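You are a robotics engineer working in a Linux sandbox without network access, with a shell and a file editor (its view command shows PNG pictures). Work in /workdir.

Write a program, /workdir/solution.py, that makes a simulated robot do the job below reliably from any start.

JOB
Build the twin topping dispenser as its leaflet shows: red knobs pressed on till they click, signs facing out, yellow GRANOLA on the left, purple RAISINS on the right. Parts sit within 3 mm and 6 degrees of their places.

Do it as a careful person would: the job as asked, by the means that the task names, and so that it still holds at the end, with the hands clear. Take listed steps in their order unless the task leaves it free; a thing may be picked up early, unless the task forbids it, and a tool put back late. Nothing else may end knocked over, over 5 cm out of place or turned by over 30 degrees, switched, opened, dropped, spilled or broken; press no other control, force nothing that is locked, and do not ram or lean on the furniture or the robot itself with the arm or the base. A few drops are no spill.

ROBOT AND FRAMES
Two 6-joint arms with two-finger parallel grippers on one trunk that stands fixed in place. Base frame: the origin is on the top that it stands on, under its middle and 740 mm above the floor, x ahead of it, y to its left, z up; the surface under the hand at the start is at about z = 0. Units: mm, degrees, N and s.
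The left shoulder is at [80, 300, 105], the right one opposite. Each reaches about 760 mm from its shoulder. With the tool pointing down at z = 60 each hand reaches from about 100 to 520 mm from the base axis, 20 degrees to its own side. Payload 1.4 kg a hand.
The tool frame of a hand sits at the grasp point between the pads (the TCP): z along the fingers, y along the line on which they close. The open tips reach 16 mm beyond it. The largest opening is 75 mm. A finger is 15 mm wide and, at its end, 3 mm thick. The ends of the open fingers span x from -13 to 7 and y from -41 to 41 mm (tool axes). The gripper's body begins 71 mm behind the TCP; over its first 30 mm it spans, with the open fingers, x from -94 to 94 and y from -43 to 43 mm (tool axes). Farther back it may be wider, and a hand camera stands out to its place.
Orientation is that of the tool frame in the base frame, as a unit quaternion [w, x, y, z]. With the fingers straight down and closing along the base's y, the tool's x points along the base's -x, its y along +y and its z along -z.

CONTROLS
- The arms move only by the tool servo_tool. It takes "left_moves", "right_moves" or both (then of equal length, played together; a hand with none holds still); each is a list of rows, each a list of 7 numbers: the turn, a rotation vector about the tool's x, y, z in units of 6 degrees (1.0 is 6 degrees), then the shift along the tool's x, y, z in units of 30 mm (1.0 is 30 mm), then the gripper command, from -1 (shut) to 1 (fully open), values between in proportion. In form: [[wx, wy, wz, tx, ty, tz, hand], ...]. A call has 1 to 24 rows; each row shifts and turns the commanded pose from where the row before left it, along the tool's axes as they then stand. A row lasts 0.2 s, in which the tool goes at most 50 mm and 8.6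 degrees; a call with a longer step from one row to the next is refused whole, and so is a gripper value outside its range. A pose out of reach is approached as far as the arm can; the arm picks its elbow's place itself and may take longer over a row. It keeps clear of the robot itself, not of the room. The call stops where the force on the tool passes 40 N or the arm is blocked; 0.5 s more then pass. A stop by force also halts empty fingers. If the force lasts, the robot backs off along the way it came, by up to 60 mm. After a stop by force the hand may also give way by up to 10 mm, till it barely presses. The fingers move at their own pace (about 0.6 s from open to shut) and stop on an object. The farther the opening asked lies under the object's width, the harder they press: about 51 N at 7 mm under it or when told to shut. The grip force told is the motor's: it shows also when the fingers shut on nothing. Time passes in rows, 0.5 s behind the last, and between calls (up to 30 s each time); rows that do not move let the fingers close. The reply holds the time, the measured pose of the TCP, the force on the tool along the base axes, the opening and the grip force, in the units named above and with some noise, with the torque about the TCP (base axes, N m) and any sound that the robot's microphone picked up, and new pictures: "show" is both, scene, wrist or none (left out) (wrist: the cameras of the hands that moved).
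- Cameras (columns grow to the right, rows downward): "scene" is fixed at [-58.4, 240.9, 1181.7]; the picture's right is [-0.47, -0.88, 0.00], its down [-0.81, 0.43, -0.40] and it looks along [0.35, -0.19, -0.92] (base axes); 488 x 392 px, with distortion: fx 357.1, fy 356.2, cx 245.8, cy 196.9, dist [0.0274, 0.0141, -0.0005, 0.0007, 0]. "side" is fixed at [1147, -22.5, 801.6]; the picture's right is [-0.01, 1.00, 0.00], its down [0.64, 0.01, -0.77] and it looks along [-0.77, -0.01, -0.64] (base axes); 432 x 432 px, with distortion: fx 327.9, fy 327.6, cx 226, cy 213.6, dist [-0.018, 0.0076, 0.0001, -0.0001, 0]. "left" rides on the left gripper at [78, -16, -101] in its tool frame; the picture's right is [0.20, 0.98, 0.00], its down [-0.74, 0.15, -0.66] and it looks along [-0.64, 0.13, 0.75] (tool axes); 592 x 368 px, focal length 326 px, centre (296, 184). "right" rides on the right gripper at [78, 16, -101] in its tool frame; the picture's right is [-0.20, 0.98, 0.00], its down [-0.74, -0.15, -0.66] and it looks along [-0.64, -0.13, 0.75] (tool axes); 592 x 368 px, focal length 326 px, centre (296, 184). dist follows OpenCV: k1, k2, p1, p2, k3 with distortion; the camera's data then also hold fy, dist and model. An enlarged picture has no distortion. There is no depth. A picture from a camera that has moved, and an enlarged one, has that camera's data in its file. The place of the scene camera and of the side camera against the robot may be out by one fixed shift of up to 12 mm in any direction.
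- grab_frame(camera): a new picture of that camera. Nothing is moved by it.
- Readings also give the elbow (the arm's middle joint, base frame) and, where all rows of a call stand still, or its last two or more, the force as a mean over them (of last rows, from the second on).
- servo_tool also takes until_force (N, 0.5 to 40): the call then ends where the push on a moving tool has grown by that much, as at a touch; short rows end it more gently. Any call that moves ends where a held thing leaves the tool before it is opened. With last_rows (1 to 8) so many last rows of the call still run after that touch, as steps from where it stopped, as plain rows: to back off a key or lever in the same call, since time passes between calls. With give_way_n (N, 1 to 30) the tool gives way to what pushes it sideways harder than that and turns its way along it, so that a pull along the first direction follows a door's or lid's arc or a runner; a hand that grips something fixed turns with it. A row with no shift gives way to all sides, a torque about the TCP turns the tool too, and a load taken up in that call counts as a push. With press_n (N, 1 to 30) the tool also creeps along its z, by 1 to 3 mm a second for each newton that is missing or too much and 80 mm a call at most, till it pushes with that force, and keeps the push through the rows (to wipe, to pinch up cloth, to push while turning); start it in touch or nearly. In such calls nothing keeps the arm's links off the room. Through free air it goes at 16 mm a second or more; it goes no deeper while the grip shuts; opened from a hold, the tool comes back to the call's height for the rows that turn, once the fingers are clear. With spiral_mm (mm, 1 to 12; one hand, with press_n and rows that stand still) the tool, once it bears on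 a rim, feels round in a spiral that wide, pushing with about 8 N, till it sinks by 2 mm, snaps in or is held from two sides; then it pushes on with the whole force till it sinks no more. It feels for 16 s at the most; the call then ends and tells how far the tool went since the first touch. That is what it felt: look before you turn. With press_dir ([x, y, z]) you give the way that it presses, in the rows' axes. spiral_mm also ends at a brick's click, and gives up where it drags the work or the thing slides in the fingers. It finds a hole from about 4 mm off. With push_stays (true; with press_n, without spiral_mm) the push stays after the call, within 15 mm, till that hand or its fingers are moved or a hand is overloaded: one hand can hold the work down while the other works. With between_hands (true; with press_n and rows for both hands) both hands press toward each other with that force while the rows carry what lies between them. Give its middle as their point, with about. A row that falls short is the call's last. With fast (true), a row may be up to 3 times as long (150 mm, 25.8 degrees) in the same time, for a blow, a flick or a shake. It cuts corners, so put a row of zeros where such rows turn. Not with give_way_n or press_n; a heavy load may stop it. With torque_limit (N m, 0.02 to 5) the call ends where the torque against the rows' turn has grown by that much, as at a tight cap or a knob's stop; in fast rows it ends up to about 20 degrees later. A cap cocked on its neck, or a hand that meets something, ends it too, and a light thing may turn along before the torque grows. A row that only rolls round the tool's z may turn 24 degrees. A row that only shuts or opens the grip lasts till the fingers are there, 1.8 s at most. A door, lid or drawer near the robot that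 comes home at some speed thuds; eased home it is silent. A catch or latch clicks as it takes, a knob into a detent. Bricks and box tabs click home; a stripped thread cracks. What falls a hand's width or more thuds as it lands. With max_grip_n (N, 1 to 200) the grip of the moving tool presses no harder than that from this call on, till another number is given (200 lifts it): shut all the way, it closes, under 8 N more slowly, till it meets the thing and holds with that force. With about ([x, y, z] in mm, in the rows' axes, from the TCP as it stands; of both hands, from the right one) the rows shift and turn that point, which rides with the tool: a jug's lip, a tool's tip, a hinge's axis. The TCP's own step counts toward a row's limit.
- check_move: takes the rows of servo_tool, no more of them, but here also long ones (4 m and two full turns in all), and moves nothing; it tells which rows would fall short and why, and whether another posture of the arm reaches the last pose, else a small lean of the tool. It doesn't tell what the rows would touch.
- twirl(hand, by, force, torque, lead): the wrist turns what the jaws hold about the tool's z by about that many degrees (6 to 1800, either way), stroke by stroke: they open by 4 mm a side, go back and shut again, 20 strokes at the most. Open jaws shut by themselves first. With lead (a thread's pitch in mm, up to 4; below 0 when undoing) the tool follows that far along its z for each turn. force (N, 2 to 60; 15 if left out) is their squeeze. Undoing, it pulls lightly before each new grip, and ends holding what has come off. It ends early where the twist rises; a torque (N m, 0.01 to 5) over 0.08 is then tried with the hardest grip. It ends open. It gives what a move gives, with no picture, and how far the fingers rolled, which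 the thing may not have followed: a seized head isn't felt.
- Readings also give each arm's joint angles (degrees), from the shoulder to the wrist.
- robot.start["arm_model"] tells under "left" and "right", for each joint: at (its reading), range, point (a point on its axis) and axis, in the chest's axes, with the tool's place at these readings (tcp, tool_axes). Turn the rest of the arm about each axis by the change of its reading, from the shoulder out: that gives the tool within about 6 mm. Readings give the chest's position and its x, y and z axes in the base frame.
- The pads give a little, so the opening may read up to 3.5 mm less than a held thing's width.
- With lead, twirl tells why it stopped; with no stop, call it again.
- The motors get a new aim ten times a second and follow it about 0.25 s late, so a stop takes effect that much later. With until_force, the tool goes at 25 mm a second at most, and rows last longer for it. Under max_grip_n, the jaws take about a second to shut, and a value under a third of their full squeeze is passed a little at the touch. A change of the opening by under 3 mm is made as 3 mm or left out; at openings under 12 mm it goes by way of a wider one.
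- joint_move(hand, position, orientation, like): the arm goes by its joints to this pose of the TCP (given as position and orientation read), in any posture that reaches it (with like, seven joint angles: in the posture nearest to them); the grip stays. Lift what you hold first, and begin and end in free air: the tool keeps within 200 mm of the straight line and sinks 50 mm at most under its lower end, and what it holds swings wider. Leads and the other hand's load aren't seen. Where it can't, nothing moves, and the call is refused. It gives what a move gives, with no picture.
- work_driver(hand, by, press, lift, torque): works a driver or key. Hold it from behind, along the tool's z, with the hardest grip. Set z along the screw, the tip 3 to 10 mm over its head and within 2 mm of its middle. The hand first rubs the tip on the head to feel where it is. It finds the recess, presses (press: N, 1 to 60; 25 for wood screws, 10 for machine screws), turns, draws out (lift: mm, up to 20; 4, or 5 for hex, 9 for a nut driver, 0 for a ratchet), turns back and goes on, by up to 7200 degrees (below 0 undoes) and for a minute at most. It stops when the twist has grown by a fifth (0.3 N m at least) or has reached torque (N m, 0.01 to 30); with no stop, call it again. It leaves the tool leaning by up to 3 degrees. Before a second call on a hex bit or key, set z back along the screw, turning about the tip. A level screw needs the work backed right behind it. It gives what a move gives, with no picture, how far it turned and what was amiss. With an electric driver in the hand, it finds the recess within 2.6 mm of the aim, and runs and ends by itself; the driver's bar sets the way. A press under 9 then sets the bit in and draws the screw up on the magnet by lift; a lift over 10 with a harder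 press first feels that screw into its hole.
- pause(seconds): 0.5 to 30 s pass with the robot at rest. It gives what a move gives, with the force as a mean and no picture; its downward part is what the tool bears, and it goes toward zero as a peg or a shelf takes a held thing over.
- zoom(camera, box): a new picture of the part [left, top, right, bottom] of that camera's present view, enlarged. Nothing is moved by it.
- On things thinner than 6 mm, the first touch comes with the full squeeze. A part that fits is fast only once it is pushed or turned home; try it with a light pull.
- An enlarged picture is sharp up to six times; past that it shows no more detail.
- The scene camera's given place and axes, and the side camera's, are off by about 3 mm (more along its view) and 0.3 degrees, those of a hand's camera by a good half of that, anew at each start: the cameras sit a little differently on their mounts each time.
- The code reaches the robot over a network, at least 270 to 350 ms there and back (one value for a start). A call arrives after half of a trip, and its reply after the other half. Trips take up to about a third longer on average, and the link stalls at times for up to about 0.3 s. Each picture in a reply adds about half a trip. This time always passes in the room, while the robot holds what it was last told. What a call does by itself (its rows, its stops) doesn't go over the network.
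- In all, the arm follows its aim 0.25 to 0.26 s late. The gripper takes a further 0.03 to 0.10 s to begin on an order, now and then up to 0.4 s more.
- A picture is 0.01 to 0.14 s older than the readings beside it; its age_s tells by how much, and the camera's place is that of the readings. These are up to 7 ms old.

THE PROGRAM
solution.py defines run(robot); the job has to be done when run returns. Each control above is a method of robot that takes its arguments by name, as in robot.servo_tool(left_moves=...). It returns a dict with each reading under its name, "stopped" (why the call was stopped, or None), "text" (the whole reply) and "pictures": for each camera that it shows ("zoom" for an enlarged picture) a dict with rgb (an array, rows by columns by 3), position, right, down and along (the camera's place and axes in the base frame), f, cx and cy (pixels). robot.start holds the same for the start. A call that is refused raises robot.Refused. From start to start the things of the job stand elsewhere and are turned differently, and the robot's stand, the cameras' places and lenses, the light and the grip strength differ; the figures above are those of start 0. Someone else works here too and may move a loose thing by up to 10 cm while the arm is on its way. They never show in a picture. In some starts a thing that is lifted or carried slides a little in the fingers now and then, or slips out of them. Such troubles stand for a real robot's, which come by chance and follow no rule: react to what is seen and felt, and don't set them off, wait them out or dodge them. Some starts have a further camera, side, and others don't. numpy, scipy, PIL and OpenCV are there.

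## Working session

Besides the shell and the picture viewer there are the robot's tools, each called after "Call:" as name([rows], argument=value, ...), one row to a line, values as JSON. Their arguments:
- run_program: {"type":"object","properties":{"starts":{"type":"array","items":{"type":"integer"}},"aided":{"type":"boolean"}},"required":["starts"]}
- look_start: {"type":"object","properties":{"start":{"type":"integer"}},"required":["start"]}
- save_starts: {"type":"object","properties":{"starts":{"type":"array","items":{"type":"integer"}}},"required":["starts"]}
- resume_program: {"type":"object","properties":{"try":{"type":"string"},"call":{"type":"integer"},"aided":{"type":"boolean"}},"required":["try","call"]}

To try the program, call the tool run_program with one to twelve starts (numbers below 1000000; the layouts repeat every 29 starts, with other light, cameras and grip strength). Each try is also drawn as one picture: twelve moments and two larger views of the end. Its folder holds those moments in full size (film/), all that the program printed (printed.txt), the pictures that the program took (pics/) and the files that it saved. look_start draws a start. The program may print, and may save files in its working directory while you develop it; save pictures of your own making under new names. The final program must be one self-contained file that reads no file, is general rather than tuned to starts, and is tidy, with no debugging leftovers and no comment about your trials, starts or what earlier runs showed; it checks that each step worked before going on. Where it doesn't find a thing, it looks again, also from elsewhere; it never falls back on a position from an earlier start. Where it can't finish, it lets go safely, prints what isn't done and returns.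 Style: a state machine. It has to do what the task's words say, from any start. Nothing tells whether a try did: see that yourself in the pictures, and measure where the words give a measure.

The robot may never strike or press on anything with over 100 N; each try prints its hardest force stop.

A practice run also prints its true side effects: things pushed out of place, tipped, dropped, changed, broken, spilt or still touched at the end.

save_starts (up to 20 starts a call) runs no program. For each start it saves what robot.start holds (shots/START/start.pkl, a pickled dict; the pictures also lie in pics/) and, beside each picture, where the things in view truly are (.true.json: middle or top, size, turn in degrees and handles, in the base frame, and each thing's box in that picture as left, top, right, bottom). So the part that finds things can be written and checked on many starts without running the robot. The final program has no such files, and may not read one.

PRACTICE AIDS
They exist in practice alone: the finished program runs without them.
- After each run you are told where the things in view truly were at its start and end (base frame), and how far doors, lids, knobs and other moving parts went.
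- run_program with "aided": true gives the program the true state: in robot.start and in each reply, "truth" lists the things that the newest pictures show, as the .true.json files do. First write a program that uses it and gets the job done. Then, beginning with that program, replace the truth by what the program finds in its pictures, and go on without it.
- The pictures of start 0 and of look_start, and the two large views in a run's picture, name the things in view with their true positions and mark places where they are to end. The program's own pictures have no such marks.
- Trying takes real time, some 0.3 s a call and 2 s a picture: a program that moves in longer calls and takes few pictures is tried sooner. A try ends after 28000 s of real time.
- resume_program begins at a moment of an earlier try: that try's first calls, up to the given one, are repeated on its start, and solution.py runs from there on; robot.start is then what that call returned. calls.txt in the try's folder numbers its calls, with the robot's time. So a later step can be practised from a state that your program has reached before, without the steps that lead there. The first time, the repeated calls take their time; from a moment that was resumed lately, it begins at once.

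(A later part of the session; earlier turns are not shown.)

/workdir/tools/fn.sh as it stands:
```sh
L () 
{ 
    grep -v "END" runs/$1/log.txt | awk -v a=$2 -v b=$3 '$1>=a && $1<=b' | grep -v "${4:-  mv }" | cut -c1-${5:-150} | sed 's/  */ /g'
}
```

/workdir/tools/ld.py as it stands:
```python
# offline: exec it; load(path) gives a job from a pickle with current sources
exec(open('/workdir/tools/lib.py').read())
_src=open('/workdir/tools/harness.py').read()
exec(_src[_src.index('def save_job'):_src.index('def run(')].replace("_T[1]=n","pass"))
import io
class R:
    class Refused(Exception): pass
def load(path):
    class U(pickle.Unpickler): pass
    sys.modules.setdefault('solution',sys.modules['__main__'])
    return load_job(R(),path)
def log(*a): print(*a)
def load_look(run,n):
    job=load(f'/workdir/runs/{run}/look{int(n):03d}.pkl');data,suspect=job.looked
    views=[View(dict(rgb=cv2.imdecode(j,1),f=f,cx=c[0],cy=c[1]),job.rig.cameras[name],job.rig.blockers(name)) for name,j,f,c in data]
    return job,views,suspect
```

```bash
cd /workdir; cat tools/lk.py | head -30; python tools/lk.py 030_start6 3 1 27 60 64
```

```text
# montage of looks (re-fitted with current sources): lk.py rundir cols scale n[:view[:x,y,w,h]] ...   (n with suffix b = before the fit, r = raw)
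exec(open('/workdir/tools/ld.py').read())
d,cols,sc=sys.argv[1],int(sys.argv[2]),float(sys.argv[3]);ims=[]
for a in sys.argv[4:]:
    n,*rest=a.split(':');job,views,sus=load_look(d,n.rstrip('br'))
    if n[-1] not in 'br':
        L=sus.local if sus else None;fit,ch=job.sight.study(views,sus);print(end="" if ch is None else "CHANGE %s "%twist(ch))
        if sus: print(n,sus.kind.name,twist(inv(L)@sus.local),fit.seen[sus],round(fit.support[sus],2))
    for k,v in enumerate(views):
        if rest and str(k) not in rest[0]: continue
        im=draw(v,job.bench.things if n[-1]!='r' else [],job.sight.hiders(),scale=sc,gain=1.3,gap=6)
        if len(rest)>1: x,y,w,h=(int(float(t)*sc) for t in rest[1].split(','));im=im[y:y+h,x:x+w].copy()
        cv2.putText(im,n,(3,14),0,.5,(255,255,255),1);ims.append(im)
mont(ims,'/workdir/v/a.png',cols)
27 housing [-0.   -0.1  -0.   -0.2   0.03  0.14] 302 0.39
60 hopper [ 0.07  0.02  0.01 -0.05  0.1   0.05] 2467 0.24
64 hopper [-0.78 -0.02  0.1   0.09 -1.31 -0.1 ] 2998 0.21
```

View /workdir/v/a.png

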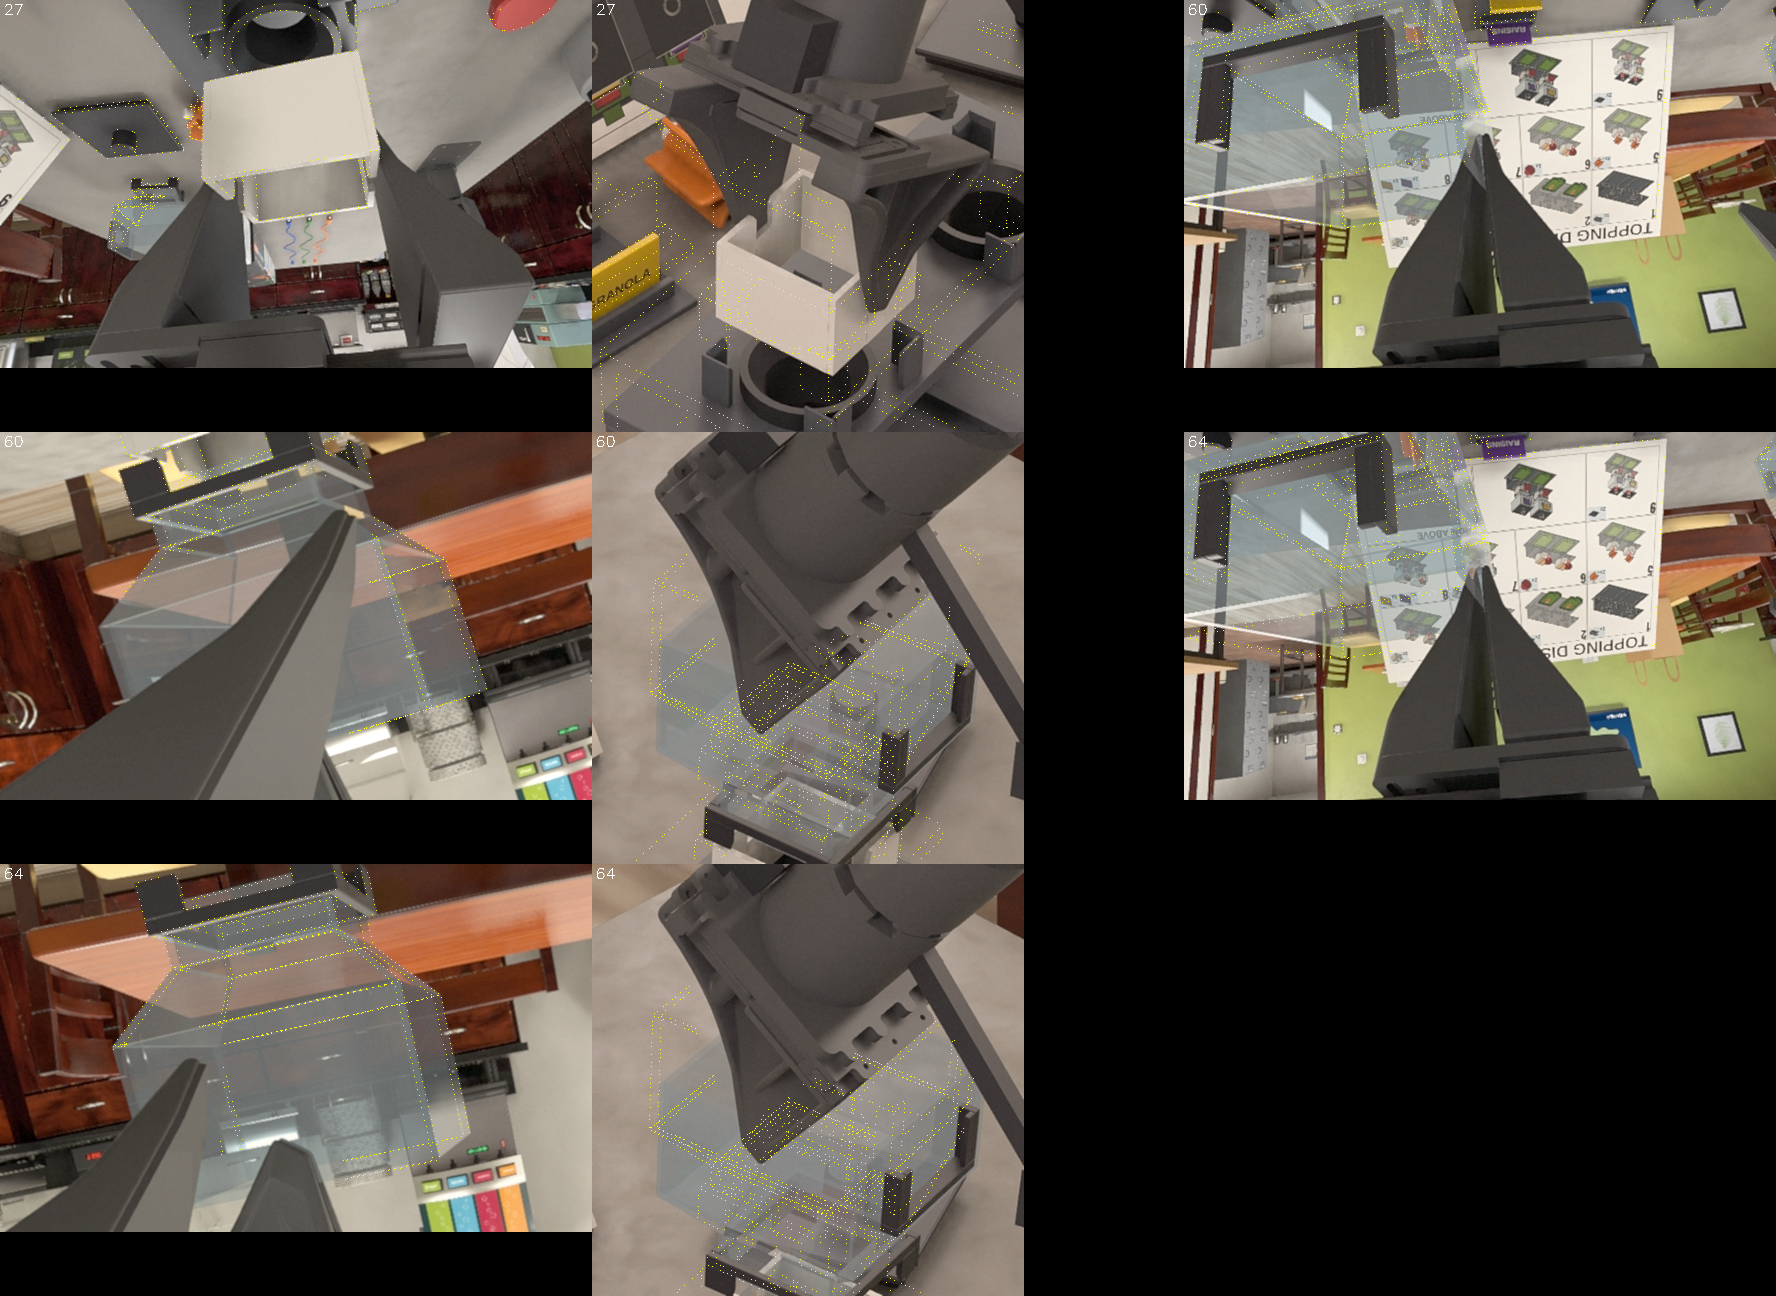

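```bash
cd /workdir; . tools/fn.sh; L 030_start12 416 560 "xxx" 150 | grep -v "== line_up\|mv l" | cut -c1-135 | head -75; grep -h "JUDGE\|LETTER" runs/030_start*/log.txt | grep -v "chute\|housing" | cut -c12-110
```

```text
 416.4 c256 == inspect hopper left st 0 cost 2.1 w 2 [ 0.0 0.0 34.0] [0.0 0.0 0.0] cpu 30
 416.4 c259 look52 le+ri+sc 0.7s d [-0.0 0.0 -0.1 -0.3 -1.4 0.1] *2792/0.40 sta 464/0.49 pan 75/0.26 pan 43/0.28 hou 214/0.32
 416.4 c259 JUDGE hopper TRUE [-0.5 -1.9 -0.6] yaw 1 tilt 0
 416.4 c259 PRINT hopper 0: [-0. 0. -0. -0.3 -1.4 0.1]
 416.4 c259 == choose cpu 31
 416.4 c259 == read_signs cpu 31
 423.1 c260 mv r n17 lag [-0.3 0.1 0.0 -0.2 0.8 -1.0] F [ 0.4 -0.6 2.8] gap 74.8
 423.1 c261 look53 ri 0.1s d [-0.0 -0.0 -0.1 -0.1 -0.1 -0.0] *24/0.61 sta 131/0.58
 423.1 c261 LETTER (np.float64(-1.0), np.float64(18.13893554687496)) yaw -85 true -85.0
 423.1 c261 PRINT lettering granola -1.0 18.13893554687496
 423.1 c261 == choose cpu 31
 423.1 c261 == read_signs cpu 31
 426.4 c262 mv r n8 lag [-0.5 0.4 0.1 -1.1 -0.3 -0.5] F [-0.8 0.3 1.5] gap 74.8
 426.4 c263 look54 ri 0.1s d [-0.0 -0.0 -0.2 -0.3 -0.2 -0.0] *31/0.54 
 426.4 c263 LETTER (np.float64(-1.0), np.float64(37.18788330078121)) yaw -86 true -85.0
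 426.4 c263 PRINT lettering raisins -1.0 37.18788330078121
 426.4 c263 == choose cpu 31
 426.4 c265 == approach raisins left st 1 cost 3.5 w 4 [ 0.0 0.0 50.0] [ 0.0 0.0 21.0] cpu 32
 435.3 c267 mv r n25 lag [-0.0 0.0 0.1 -0.8 0.2 0.5] F [ 1.0 -0.1 0.1] gap 74.8
 439.7 c269 look55 le 0.1s d [ 0.0 0.0 -0.0 0.1 0.0 -0.0] *0/0.00 
 439.7 c271 look56 le+sc+si 0.3s d [-0.0 -0.0 0.2 0.0 -0.2 -0.0] *69/0.57 sta 182/0.46
 444.1 c273 look57 le 0.1s d [ 0.0 -0.0 0.1 -0.1 0.1 -0.0] *35/0.60 sta 53/0.55
 444.1 c273 == grasp raisins left st 1 cost 3.5 w 4 [ 0.0 0.0 50.0] [ 0.0 0.0 21.0] cpu 33
 453.1 c279 == carry raisins left st 1 cost 3.5 w 4 [ 0.0 0.0 50.0] [ 0.0 0.0 21.0] cpu 33
 453.1 c280 look58 le 0.1s d [-0.2 -0.1 0.2 0.4 -0.1 0.8] *38/0.75 sta 43/0.54 rac 131/0.36
 459.3 c282 mv r n21 lag [-0.0 -1.0 0.2 -1.3 1.9 2.3] F [ 1.8 -1.5 1.5] gap 74.8
 462.8 c284 look59 le 0.1s d [ 0.0 -0.5 -0.0 0.2 0.1 0.2] *38/0.70 
 469.5 c289 look60 le+ri+si 0.4s d [ 0.3 0.9 0.2 -1.0 0.1 -0.0] *140/0.70 sta 166/0.46 pan 91/0.27 whe 80/0.28 rac 72/0.31 hop 1927/0.3
 469.5 c289 miss [ 0.0 0.0 50.0] 1.75 [ 0.8 0.7 -0.2 -2.4 -1.6 0.3]
 475.7 c295 look61 le+ri+si 0.4s d [ 0.1 -0.2 -0.0 -0.2 -0.0 0.0] *133/0.71 sta 210/0.48 pan 109/0.28 whe 89/0.30
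 475.7 c295 miss [ 0.0 0.0 31.5] 0.75 [ 0.3 0.2 -0.1 0.5 -0.7 -0.1]
 480.8 c301 look62 le+ri+si 0.4s d [ 0.1 -0.0 0.1 -0.1 0.1 0.0] *135/0.71 sta 201/0.48 pan 105/0.28 whe 90/0.31
 480.8 c301 miss [ 0.0 0.0 31.5] 1.27 [ 0.3 -0.1 0.2 0.2 1.3 -0.1]
 486.1 c307 look63 le+ri+si 0.4s d [ 0.1 -0.1 0.0 0.2 0.1 0.0] *138/0.71 sta 199/0.49 pan 106/0.30 whe 88/0.32
 486.1 c307 miss [ 0.0 0.0 31.5] 1.05 [ 0.2 -0.2 0.2 0.5 1.1 3.1]
 491.6 c313 look64 le+ri+si 0.4s d [-0.1 -0.0 -0.1 -0.1 -0.1 0.0] *137/0.71 sta 198/0.49 pan 106/0.30 whe 88/0.31
 491.6 c313 miss [ 0.0 0.0 31.5] 0.83 [-0.2 -0.2 -0.2 0.3 -0.8 2.5]
 491.6 c313 == insert raisins left st 1 cost 3.3 w 4 [ 0.0 0.0 50.0] [ 0.0 0.0 18.0] cpu 35
 497.9 c319 look65 le+ri+si 0.4s d [ 0.0 0.0 -0.1 -0.3 -0.0 -0.1] *112/0.74 sta 240/0.49 pan 89/0.27 whe 89/0.32 hop 2307/0.34
 497.9 c319 == withdraw raisins left st 1 cost 3.3 w 4 [ 0.0 0.0 50.0] [ 0.0 0.0 18.0] cpu 36
 504.7 c326 look66 le+ri+si 0.4s d [ 0.0 -0.1 -0.0 0.0 -0.0 0.1] *135/0.73 sta 212/0.47 pan 109/0.29 whe 87/0.32
 504.7 c326 miss [ 0.0 0.0 31.5] 0.47 [ 0.2 -0.1 0.1 0.0 0.5 0.0]
 504.7 c326 == insert raisins left st 1 cost 3.3 w 4 [ 0.0 0.0 50.0] [ 0.0 0.0 18.0] cpu 36
 512.0 c333 look67 le+ri+si 0.4s d [-0.0 -0.0 -0.2 -0.2 -0.1 0.0] *110/0.76 sta 252/0.44 pan 81/0.25 whe 85/0.34 cov 75/0.31 hop 2273/0
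 512.0 c333 == withdraw raisins left st 1 cost 3.3 w 4 [ 0.0 0.0 50.0] [ 0.0 0.0 18.0] cpu 37
 518.8 c340 look68 le+ri+si 0.4s d [ 0.0 -0.1 -0.0 0.0 -0.0 0.1] *132/0.75 sta 211/0.46 pan 111/0.30 whe 85/0.33
 518.8 c340 miss [ 1.1 0.6 31.5] 0.43 [-0.2 0.1 0.1 0.7 0.0 -1.6]
 518.8 c340 == insert raisins left st 1 cost 3.3 w 4 [ 0.0 0.0 50.0] [ 0.0 0.0 18.0] cpu 37
 523.5 c345 look69 le+ri+si 0.4s d [ 0.0 -0.1 -0.2 0.6 0.0 0.3] *133/0.71 sta 222/0.43 pan 102/0.28 whe 86/0.35 hop 2211/0.25
 523.5 c345 == withdraw raisins left st 1 cost 3.3 w 4 [ 0.0 0.0 50.0] [ 0.0 0.0 18.0] cpu 38
 529.1 c351 look70 le+ri+si 0.4s d [ 0.0 0.1 -0.1 0.3 0.0 0.1] *134/0.71 sta 211/0.46 pan 107/0.31 whe 84/0.32
 529.1 c351 miss [-1.1 -0.6 31.5] 0.47 [ 0.2 0.1 -0.4 -0.6 -0.3 -0.6]
 529.1 c351 == insert raisins left st 1 cost 3.3 w 4 [ 0.0 0.0 50.0] [ 0.0 0.0 18.0] cpu 38
 533.7 c356 look71 le+ri+si 0.4s d [-0.1 0.1 -0.2 -0.1 -0.1 -0.1] *126/0.74 sta 222/0.47 pan 103/0.26 whe 85/0.34 hop 2213/0.26
 533.7 c356 == withdraw raisins left st 1 cost 3.3 w 4 [ 0.0 0.0 50.0] [ 0.0 0.0 18.0] cpu 39
 540.3 c363 look72 le+ri+si 0.4s d [-0.0 0.1 0.0 -0.5 -0.1 -0.4] *135/0.73 sta 200/0.44 pan 108/0.30 whe 85/0.32 hou 195/0.34 hop 2263/
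 540.3 c363 miss [-1.1 1.1 31.5] 0.49 [-0.1 0.5 -0.2 -0.1 -0.5 0.7]
 540.3 c363 == insert raisins left st 1 cost 3.3 w 4 [ 0.0 0.0 50.0] [ 0.0 0.0 18.0] cpu 39
 547.7 c370 look73 le+ri+si 0.4s d [ 0.1 -0.1 0.2 -0.2 0.1 -0.1] *113/0.74 sta 237/0.49 pan 89/0.30 whe 84/0.34
 547.7 c370 == withdraw raisins left st 1 cost 3.3 w 4 [ 0.0 0.0 50.0] [ 0.0 0.0 18.0] cpu 39
 554.7 c377 look74 le+ri+si 0.4s d [0.1 0.1 0.2 0.1 0.1 0.0] *132/0.71 sta 209/0.49 pan 109/0.30 whe 85/0.32
 554.7 c377 miss [ 1.1 -1.1 31.5] 1.32 [ 0.2 -0.2 0.7 2.2 0.0 0.9]
   JUDGE hopper TRUE [ 1.1  0.5 -0.6] yaw 0 tilt 0
   JUDGE hopper TRUE [  1.6  -5.6 -20.6] yaw 0 tilt 0
   LETTER (np.float64(1.0), np.float64(1.9866552734375205)) yaw -102 true -102.0
   LETTER (np.float64(1.0), np.float64(23.484057617187545)) yaw -102 true -102.0
   JUDGE granola TRUE [-0.5  1.5  3.4] yaw 0 tilt 0
   JUDGE granola TRUE [-1.5  1.4  3.4] yaw 0 tilt 0
   JUDGE granola TRUE [-2.5  1.3  3.4] yaw -2 tilt 0
   JUDGE granola TRUE [1.4 2.6 3.4] yaw 0 tilt 0
   JUDGE granola TRUE [-1.5  1.4  3.4] yaw -1 tilt 0
   JUDGE granola TRUE [-0.4  0.5  3.4] yaw 0 tilt 0
   LETTER (np.float64(-1.0), np.float64(61.172410888671834)) yaw -68 true 112.0
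   JUDGE hopper TRUE [-1.2  1.8 -0.6] yaw 1 tilt 0
   JUDGE hopper TRUE [-0.5 -1.9 -0.6] yaw 1 tilt 0
   LETTER (np.float64(-1.0), np.float64(18.13893554687496)) yaw -85 true -85.0
   LETTER (np.float64(-1.0), np.float64(37.18788330078121)) yaw -86 true -85.0
   JUDGE raisins TRUE [0.4 2.1 3.4] yaw 1 tilt 0
   JUDGE granola TRUE [ 1.1 -1.6  3.4] yaw 2 tilt 0
   JUDGE cover TRUE [-0.1 -0.4 -1.1] yaw 1 tilt 0
   JUDGE cover TRUE [ 0.1  0.4 -1.1] yaw 1 tilt 0
   JUDGE granola TRUE [ 0.8 -0.7  3.4] yaw 2 tilt 0
   JUDGE hopper TRUE [-1.1 -0.4 -0.6] yaw 0 tilt 0
   JUDGE hopper TRUE [-1.1  1.2 -0.6] yaw 0 tilt 0
   LETTER (np.float64(-1.0), np.float64(4.221343994140625)) yaw 87 true -93.0
   LETTER (np.float64(1.0), np.float64(31.199786376953057)) yaw 87 true -93.0
   JUDGE raisins TRUE [-2.7 -0.2  3.4] yaw 1 tilt 0
   JUDGE raisins TRUE [-35.7   0.9   3.4] yaw 0 tilt 11
   JUDGE hopper TRUE [-1.  -0.1 -0.6] yaw 0 tilt 0
   LETTER (np.float64(1.0), np.float64(19.58503784179686)) yaw 86 true -95.0
   LETTER (np.float64(1.0), np.float64(32.46444824218747)) yaw 85 true -95.0
   JUDGE granola TRUE [0.5 1.6 3.4] yaw -1 tilt 0
   JUDGE raisins TRUE [ 0.2 -0.5  3.4] yaw 0 tilt 0
   JUDGE hopper TRUE [ 2.1  0.6 -0.6] yaw 0 tilt 0
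   JUDGE hopper TRUE [ 1.3 -0.6 -0.6] yaw 0 tilt 0
   LETTER (np.float64(-1.0), np.float64(21.6769445800781)) yaw -90 true -93.0
   LETTER (np.float64(1.0), np.float64(30.192535400390625)) yaw 87 true -93.0
   JUDGE granola TRUE ?
```

```bash
cd /workdir; . tools/fn.sh; L 030_start12 491 524 "xxx" 150 | grep "mv l\|==" | cut -c1-100 | head -34; python tools/lk.py 030_start12 3 1 66 67 69
```

```text
 491.6 c310 mv l n1 lag [ 0.3 0.2 0.1 0.7 0.7 -2.3] F [ 2.3 -3.1 3.8] gap 3.0
 491.6 c313 == insert raisins left st 1 cost 3.3 w 4 [ 0.0 0.0 50.0] [ 0.0 0.0 18.0] cpu 35
 495.2 c314 mv l n4 lag [-0.1 -0.0 0.2 0.2 -0.5 0.9] F [-0.1 -2.0 2.1] gap 3.0
 496.7 c315 mv l n3 lag [ 0.5 0.3 0.1 -0.3 0.3 -3.3] F [-0.4 -2.9 2.7] gap 3.0
 497.9 c316 mv l n1 lag [ 0.8 0.4 0.1 -0.7 0.4 -2.8] F [ 0.1 -1.0 3.3] gap 3.0
 497.9 c319 == withdraw raisins left st 1 cost 3.3 w 4 [ 0.0 0.0 50.0] [ 0.0 0.0 18.0] cpu 36
 501.5 c320 mv l n4 lag [-0.1 -0.1 -0.2 -0.1 -0.9 0.3] F [ 0.4 1.4 -1.5] gap 3.0
 501.5 c320 == line_up raisins left st 1 cost 3.3 w 4 [ 0.0 0.0 50.0] [ 0.0 0.0 18.0] cpu 36
 502.6 c321 mv l n1 lag [-0.1 0.1 0.3 -0.5 1.4 -0.6] F [0.5 0.5 0.2] gap 3.0
 503.6 c322 mv l n1 lag [-0.0 -0.3 -0.4 -0.1 -0.9 1.1] F [ 0.0 -3.6 3.4] gap 3.0
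 504.7 c323 mv l n1 lag [-0.2 0.1 0.1 0.3 -0.4 -0.0] F [0.0 0.0 0.0] gap 3.0
 504.7 c326 == insert raisins left st 1 cost 3.3 w 4 [ 0.0 0.0 50.0] [ 0.0 0.0 18.0] cpu 36
 508.4 c327 mv l n4 lag [-0.6 -0.2 0.1 0.7 0.3 1.3] F [-0.5 -1.2 0.6] gap 3.0
 509.4 c328 mv l n1 lag [-0.1 -0.1 0.0 0.1 -0.7 0.9] F [-1.1 0.7 -0.2] gap 3.0
 510.9 c329 mv l n3 lag [ 0.5 0.2 -0.1 0.6 -0.2 -3.4] F [-0.3 0.5 2.6] gap 3.0
 512.0 c330 mv l n1 lag [ 0.9 0.5 0.1 -1.3 1.7 -2.8] F [-1.0 -1.1 3.0] gap 3.0
 512.0 c333 == withdraw raisins left st 1 cost 3.3 w 4 [ 0.0 0.0 50.0] [ 0.0 0.0 18.0] cpu 37
 515.6 c334 mv l n4 lag [ 0.0 -0.0 -0.0 -0.8 -1.1 2.4] F [-0.7 0.7 -1.6] gap 3.0
 515.6 c334 == line_up raisins left st 1 cost 3.3 w 4 [ 0.0 0.0 50.0] [ 0.0 0.0 18.0] cpu 37
 516.7 c335 mv l n1 lag [-0.2 -0.1 -0.0 -0.5 -0.5 1.7] F [-0.2 1.0 -1.7] gap 3.0
 517.7 c336 mv l n1 lag [-0.2 -0.1 0.2 1.2 0.5 0.2] F [ 1.3 -1.7 2.1] gap 3.0
 518.8 c337 mv l n1 lag [ 0.2 -0.1 -0.1 -1.1 -0.4 1.6] F [ 0.5 -0.8 0.9] gap 3.0
 518.8 c340 == insert raisins left st 1 cost 3.3 w 4 [ 0.0 0.0 50.0] [ 0.0 0.0 18.0] cpu 37
 522.4 c341 mv l n4 lag [ 1.6 0.7 0.1 -1.8 2.2 -4.7] F [ 0.1 -0.6 2.9] gap 3.0
 523.5 c342 mv l n1 lag [ 1.2 0.5 0.2 -0.7 1.4 -4.7] F [-0.3 1.2 0.7] gap 3.0
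 523.5 c345 == withdraw raisins left st 1 cost 3.3 w 4 [ 0.0 0.0 50.0] [ 0.0 0.0 18.0] cpu 38
66 raisins [ 0.01 -0.07 -0.01  0.05 -0.01  0.12] 135 0.73
67 raisins [-0.01 -0.03 -0.18 -0.16 -0.11  0.03] 110 0.75
69 raisins [ 0.05 -0.08 -0.18  0.62  0.    0.3 ] 133 0.71
```

View /workdir/v/a.png

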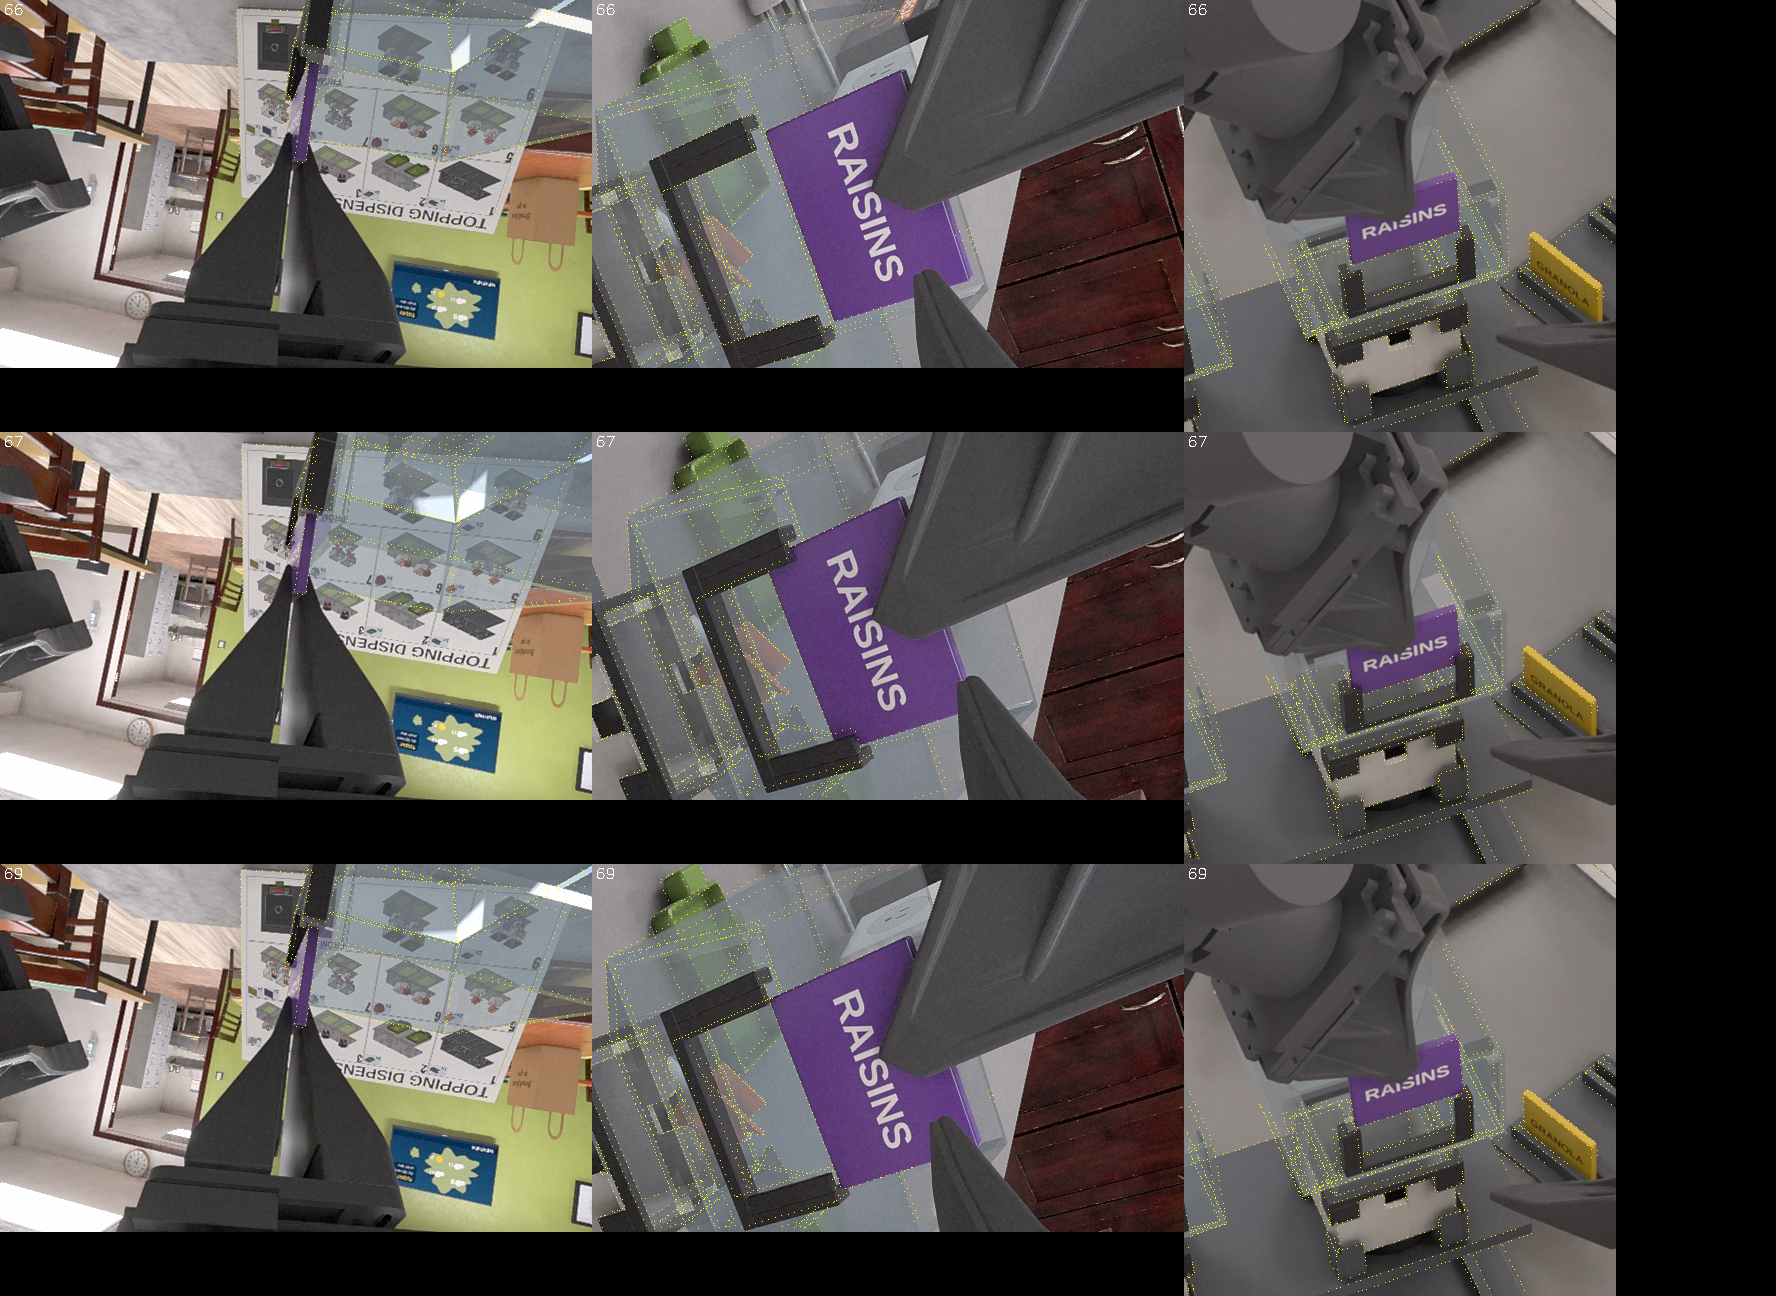

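```bash
cd /workdir; python tools/lk.py 030_start12 2 3 66r:1:40,90,230,278 66:1:40,90,230,278; sed -n 1,168p src/b_shape.py | grep -n "def \|EDGE_STEP =" 
```

```text
66 raisins [ 0.01 -0.07 -0.01  0.05 -0.01  0.12] 135 0.73
4:EDGE_STEP = 2.0
8:def box_corners(x, y, z):
12:def prism(outline, axis, span):
17:def swept(profile, sides, stretch=(0, 0)):
23:def spread_out(points, count):
36:    def __init__(self, tint=None):
40:    def piece(self, corners, at=None, clear=False, edges=True, tinted=True):
57:    def box(self, x, y, z, **how):
60:    def lathe(self, profile, at=None, sides=24, stretch=(0, 0)):
68:        def normal(band, k):
80:    def rod(self, radius, span, at=None, tinted=True):
84:    def ring(self, profile, sides=12, stretch=(0, 0)):
90:    def finish(self):
105:    def sample_edges(self, V):
130:    def sample_distances(self):
144:    def distance(self, points):
150:    def hides(self, eye, points):
```

View /workdir/v/a.png

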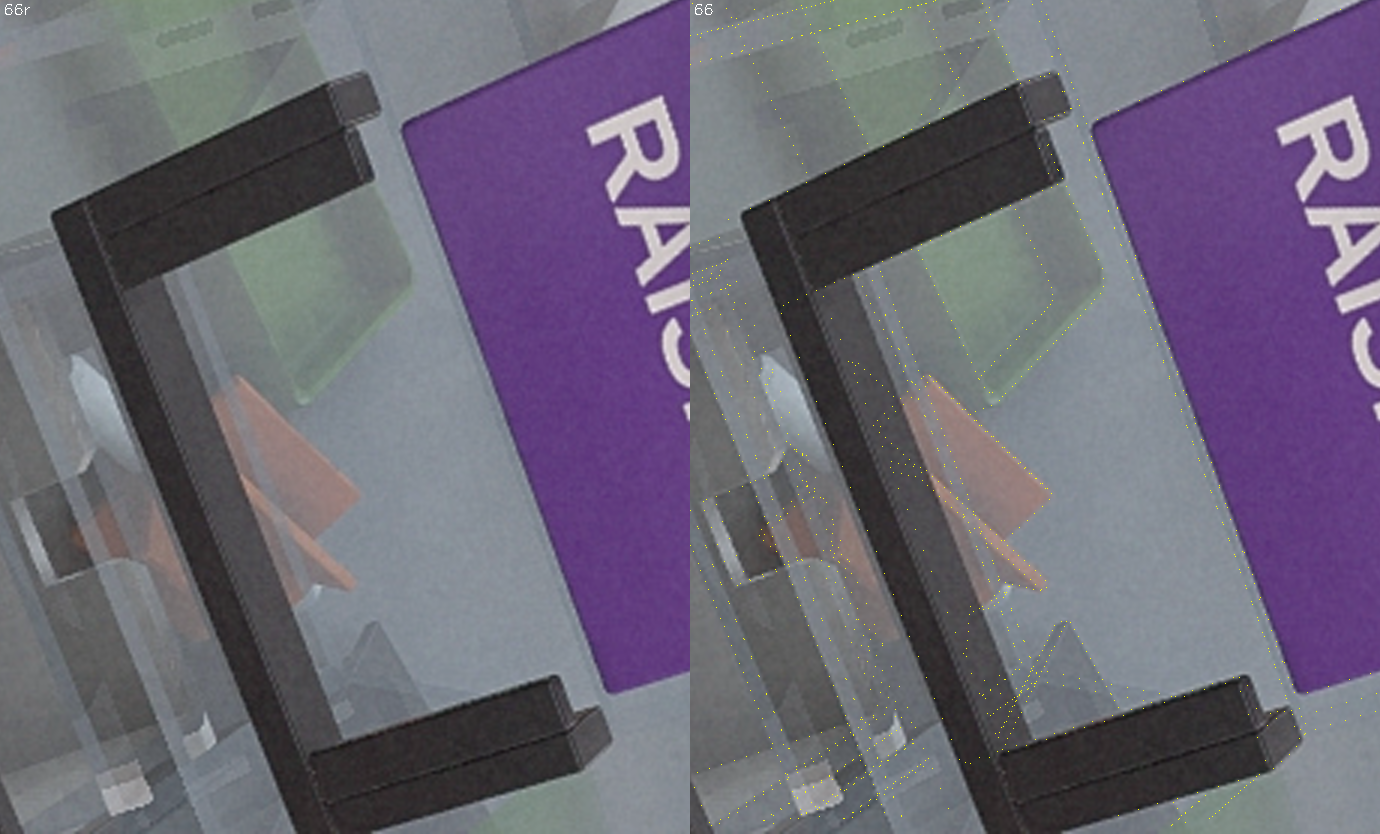

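```bash
cd /workdir && wc -l src/*.py && ls tools
```

```text
   124 src/a_base.py
   168 src/b_shape.py
   134 src/c_models.py
   346 src/d_vision.py
   222 src/e_arm.py
   217 src/f_rig.py
   140 src/g_kinds.py
   456 src/h_plan.py
   266 src/i_sight.py
   628 src/j_job.py
  2701 total
all29.sh
armdata.pkl
build.sh
c1.py
conf.txt
dev.py
dims.json
fake.py
fn.sh
harness.py
ld.py
lib.py
lk.py
mk.sh
mont.py
pv.py
sm.sh
sub.py
t1.py
t2.py
t3.py
t4.py
t5.py
t6.py
t7.py
t8.py
t9.py
tl.sh
truth.pkl
w1.py
w2.py
w3.py
w4.py
x1.py
x2.py
x3.py
x4.py
```

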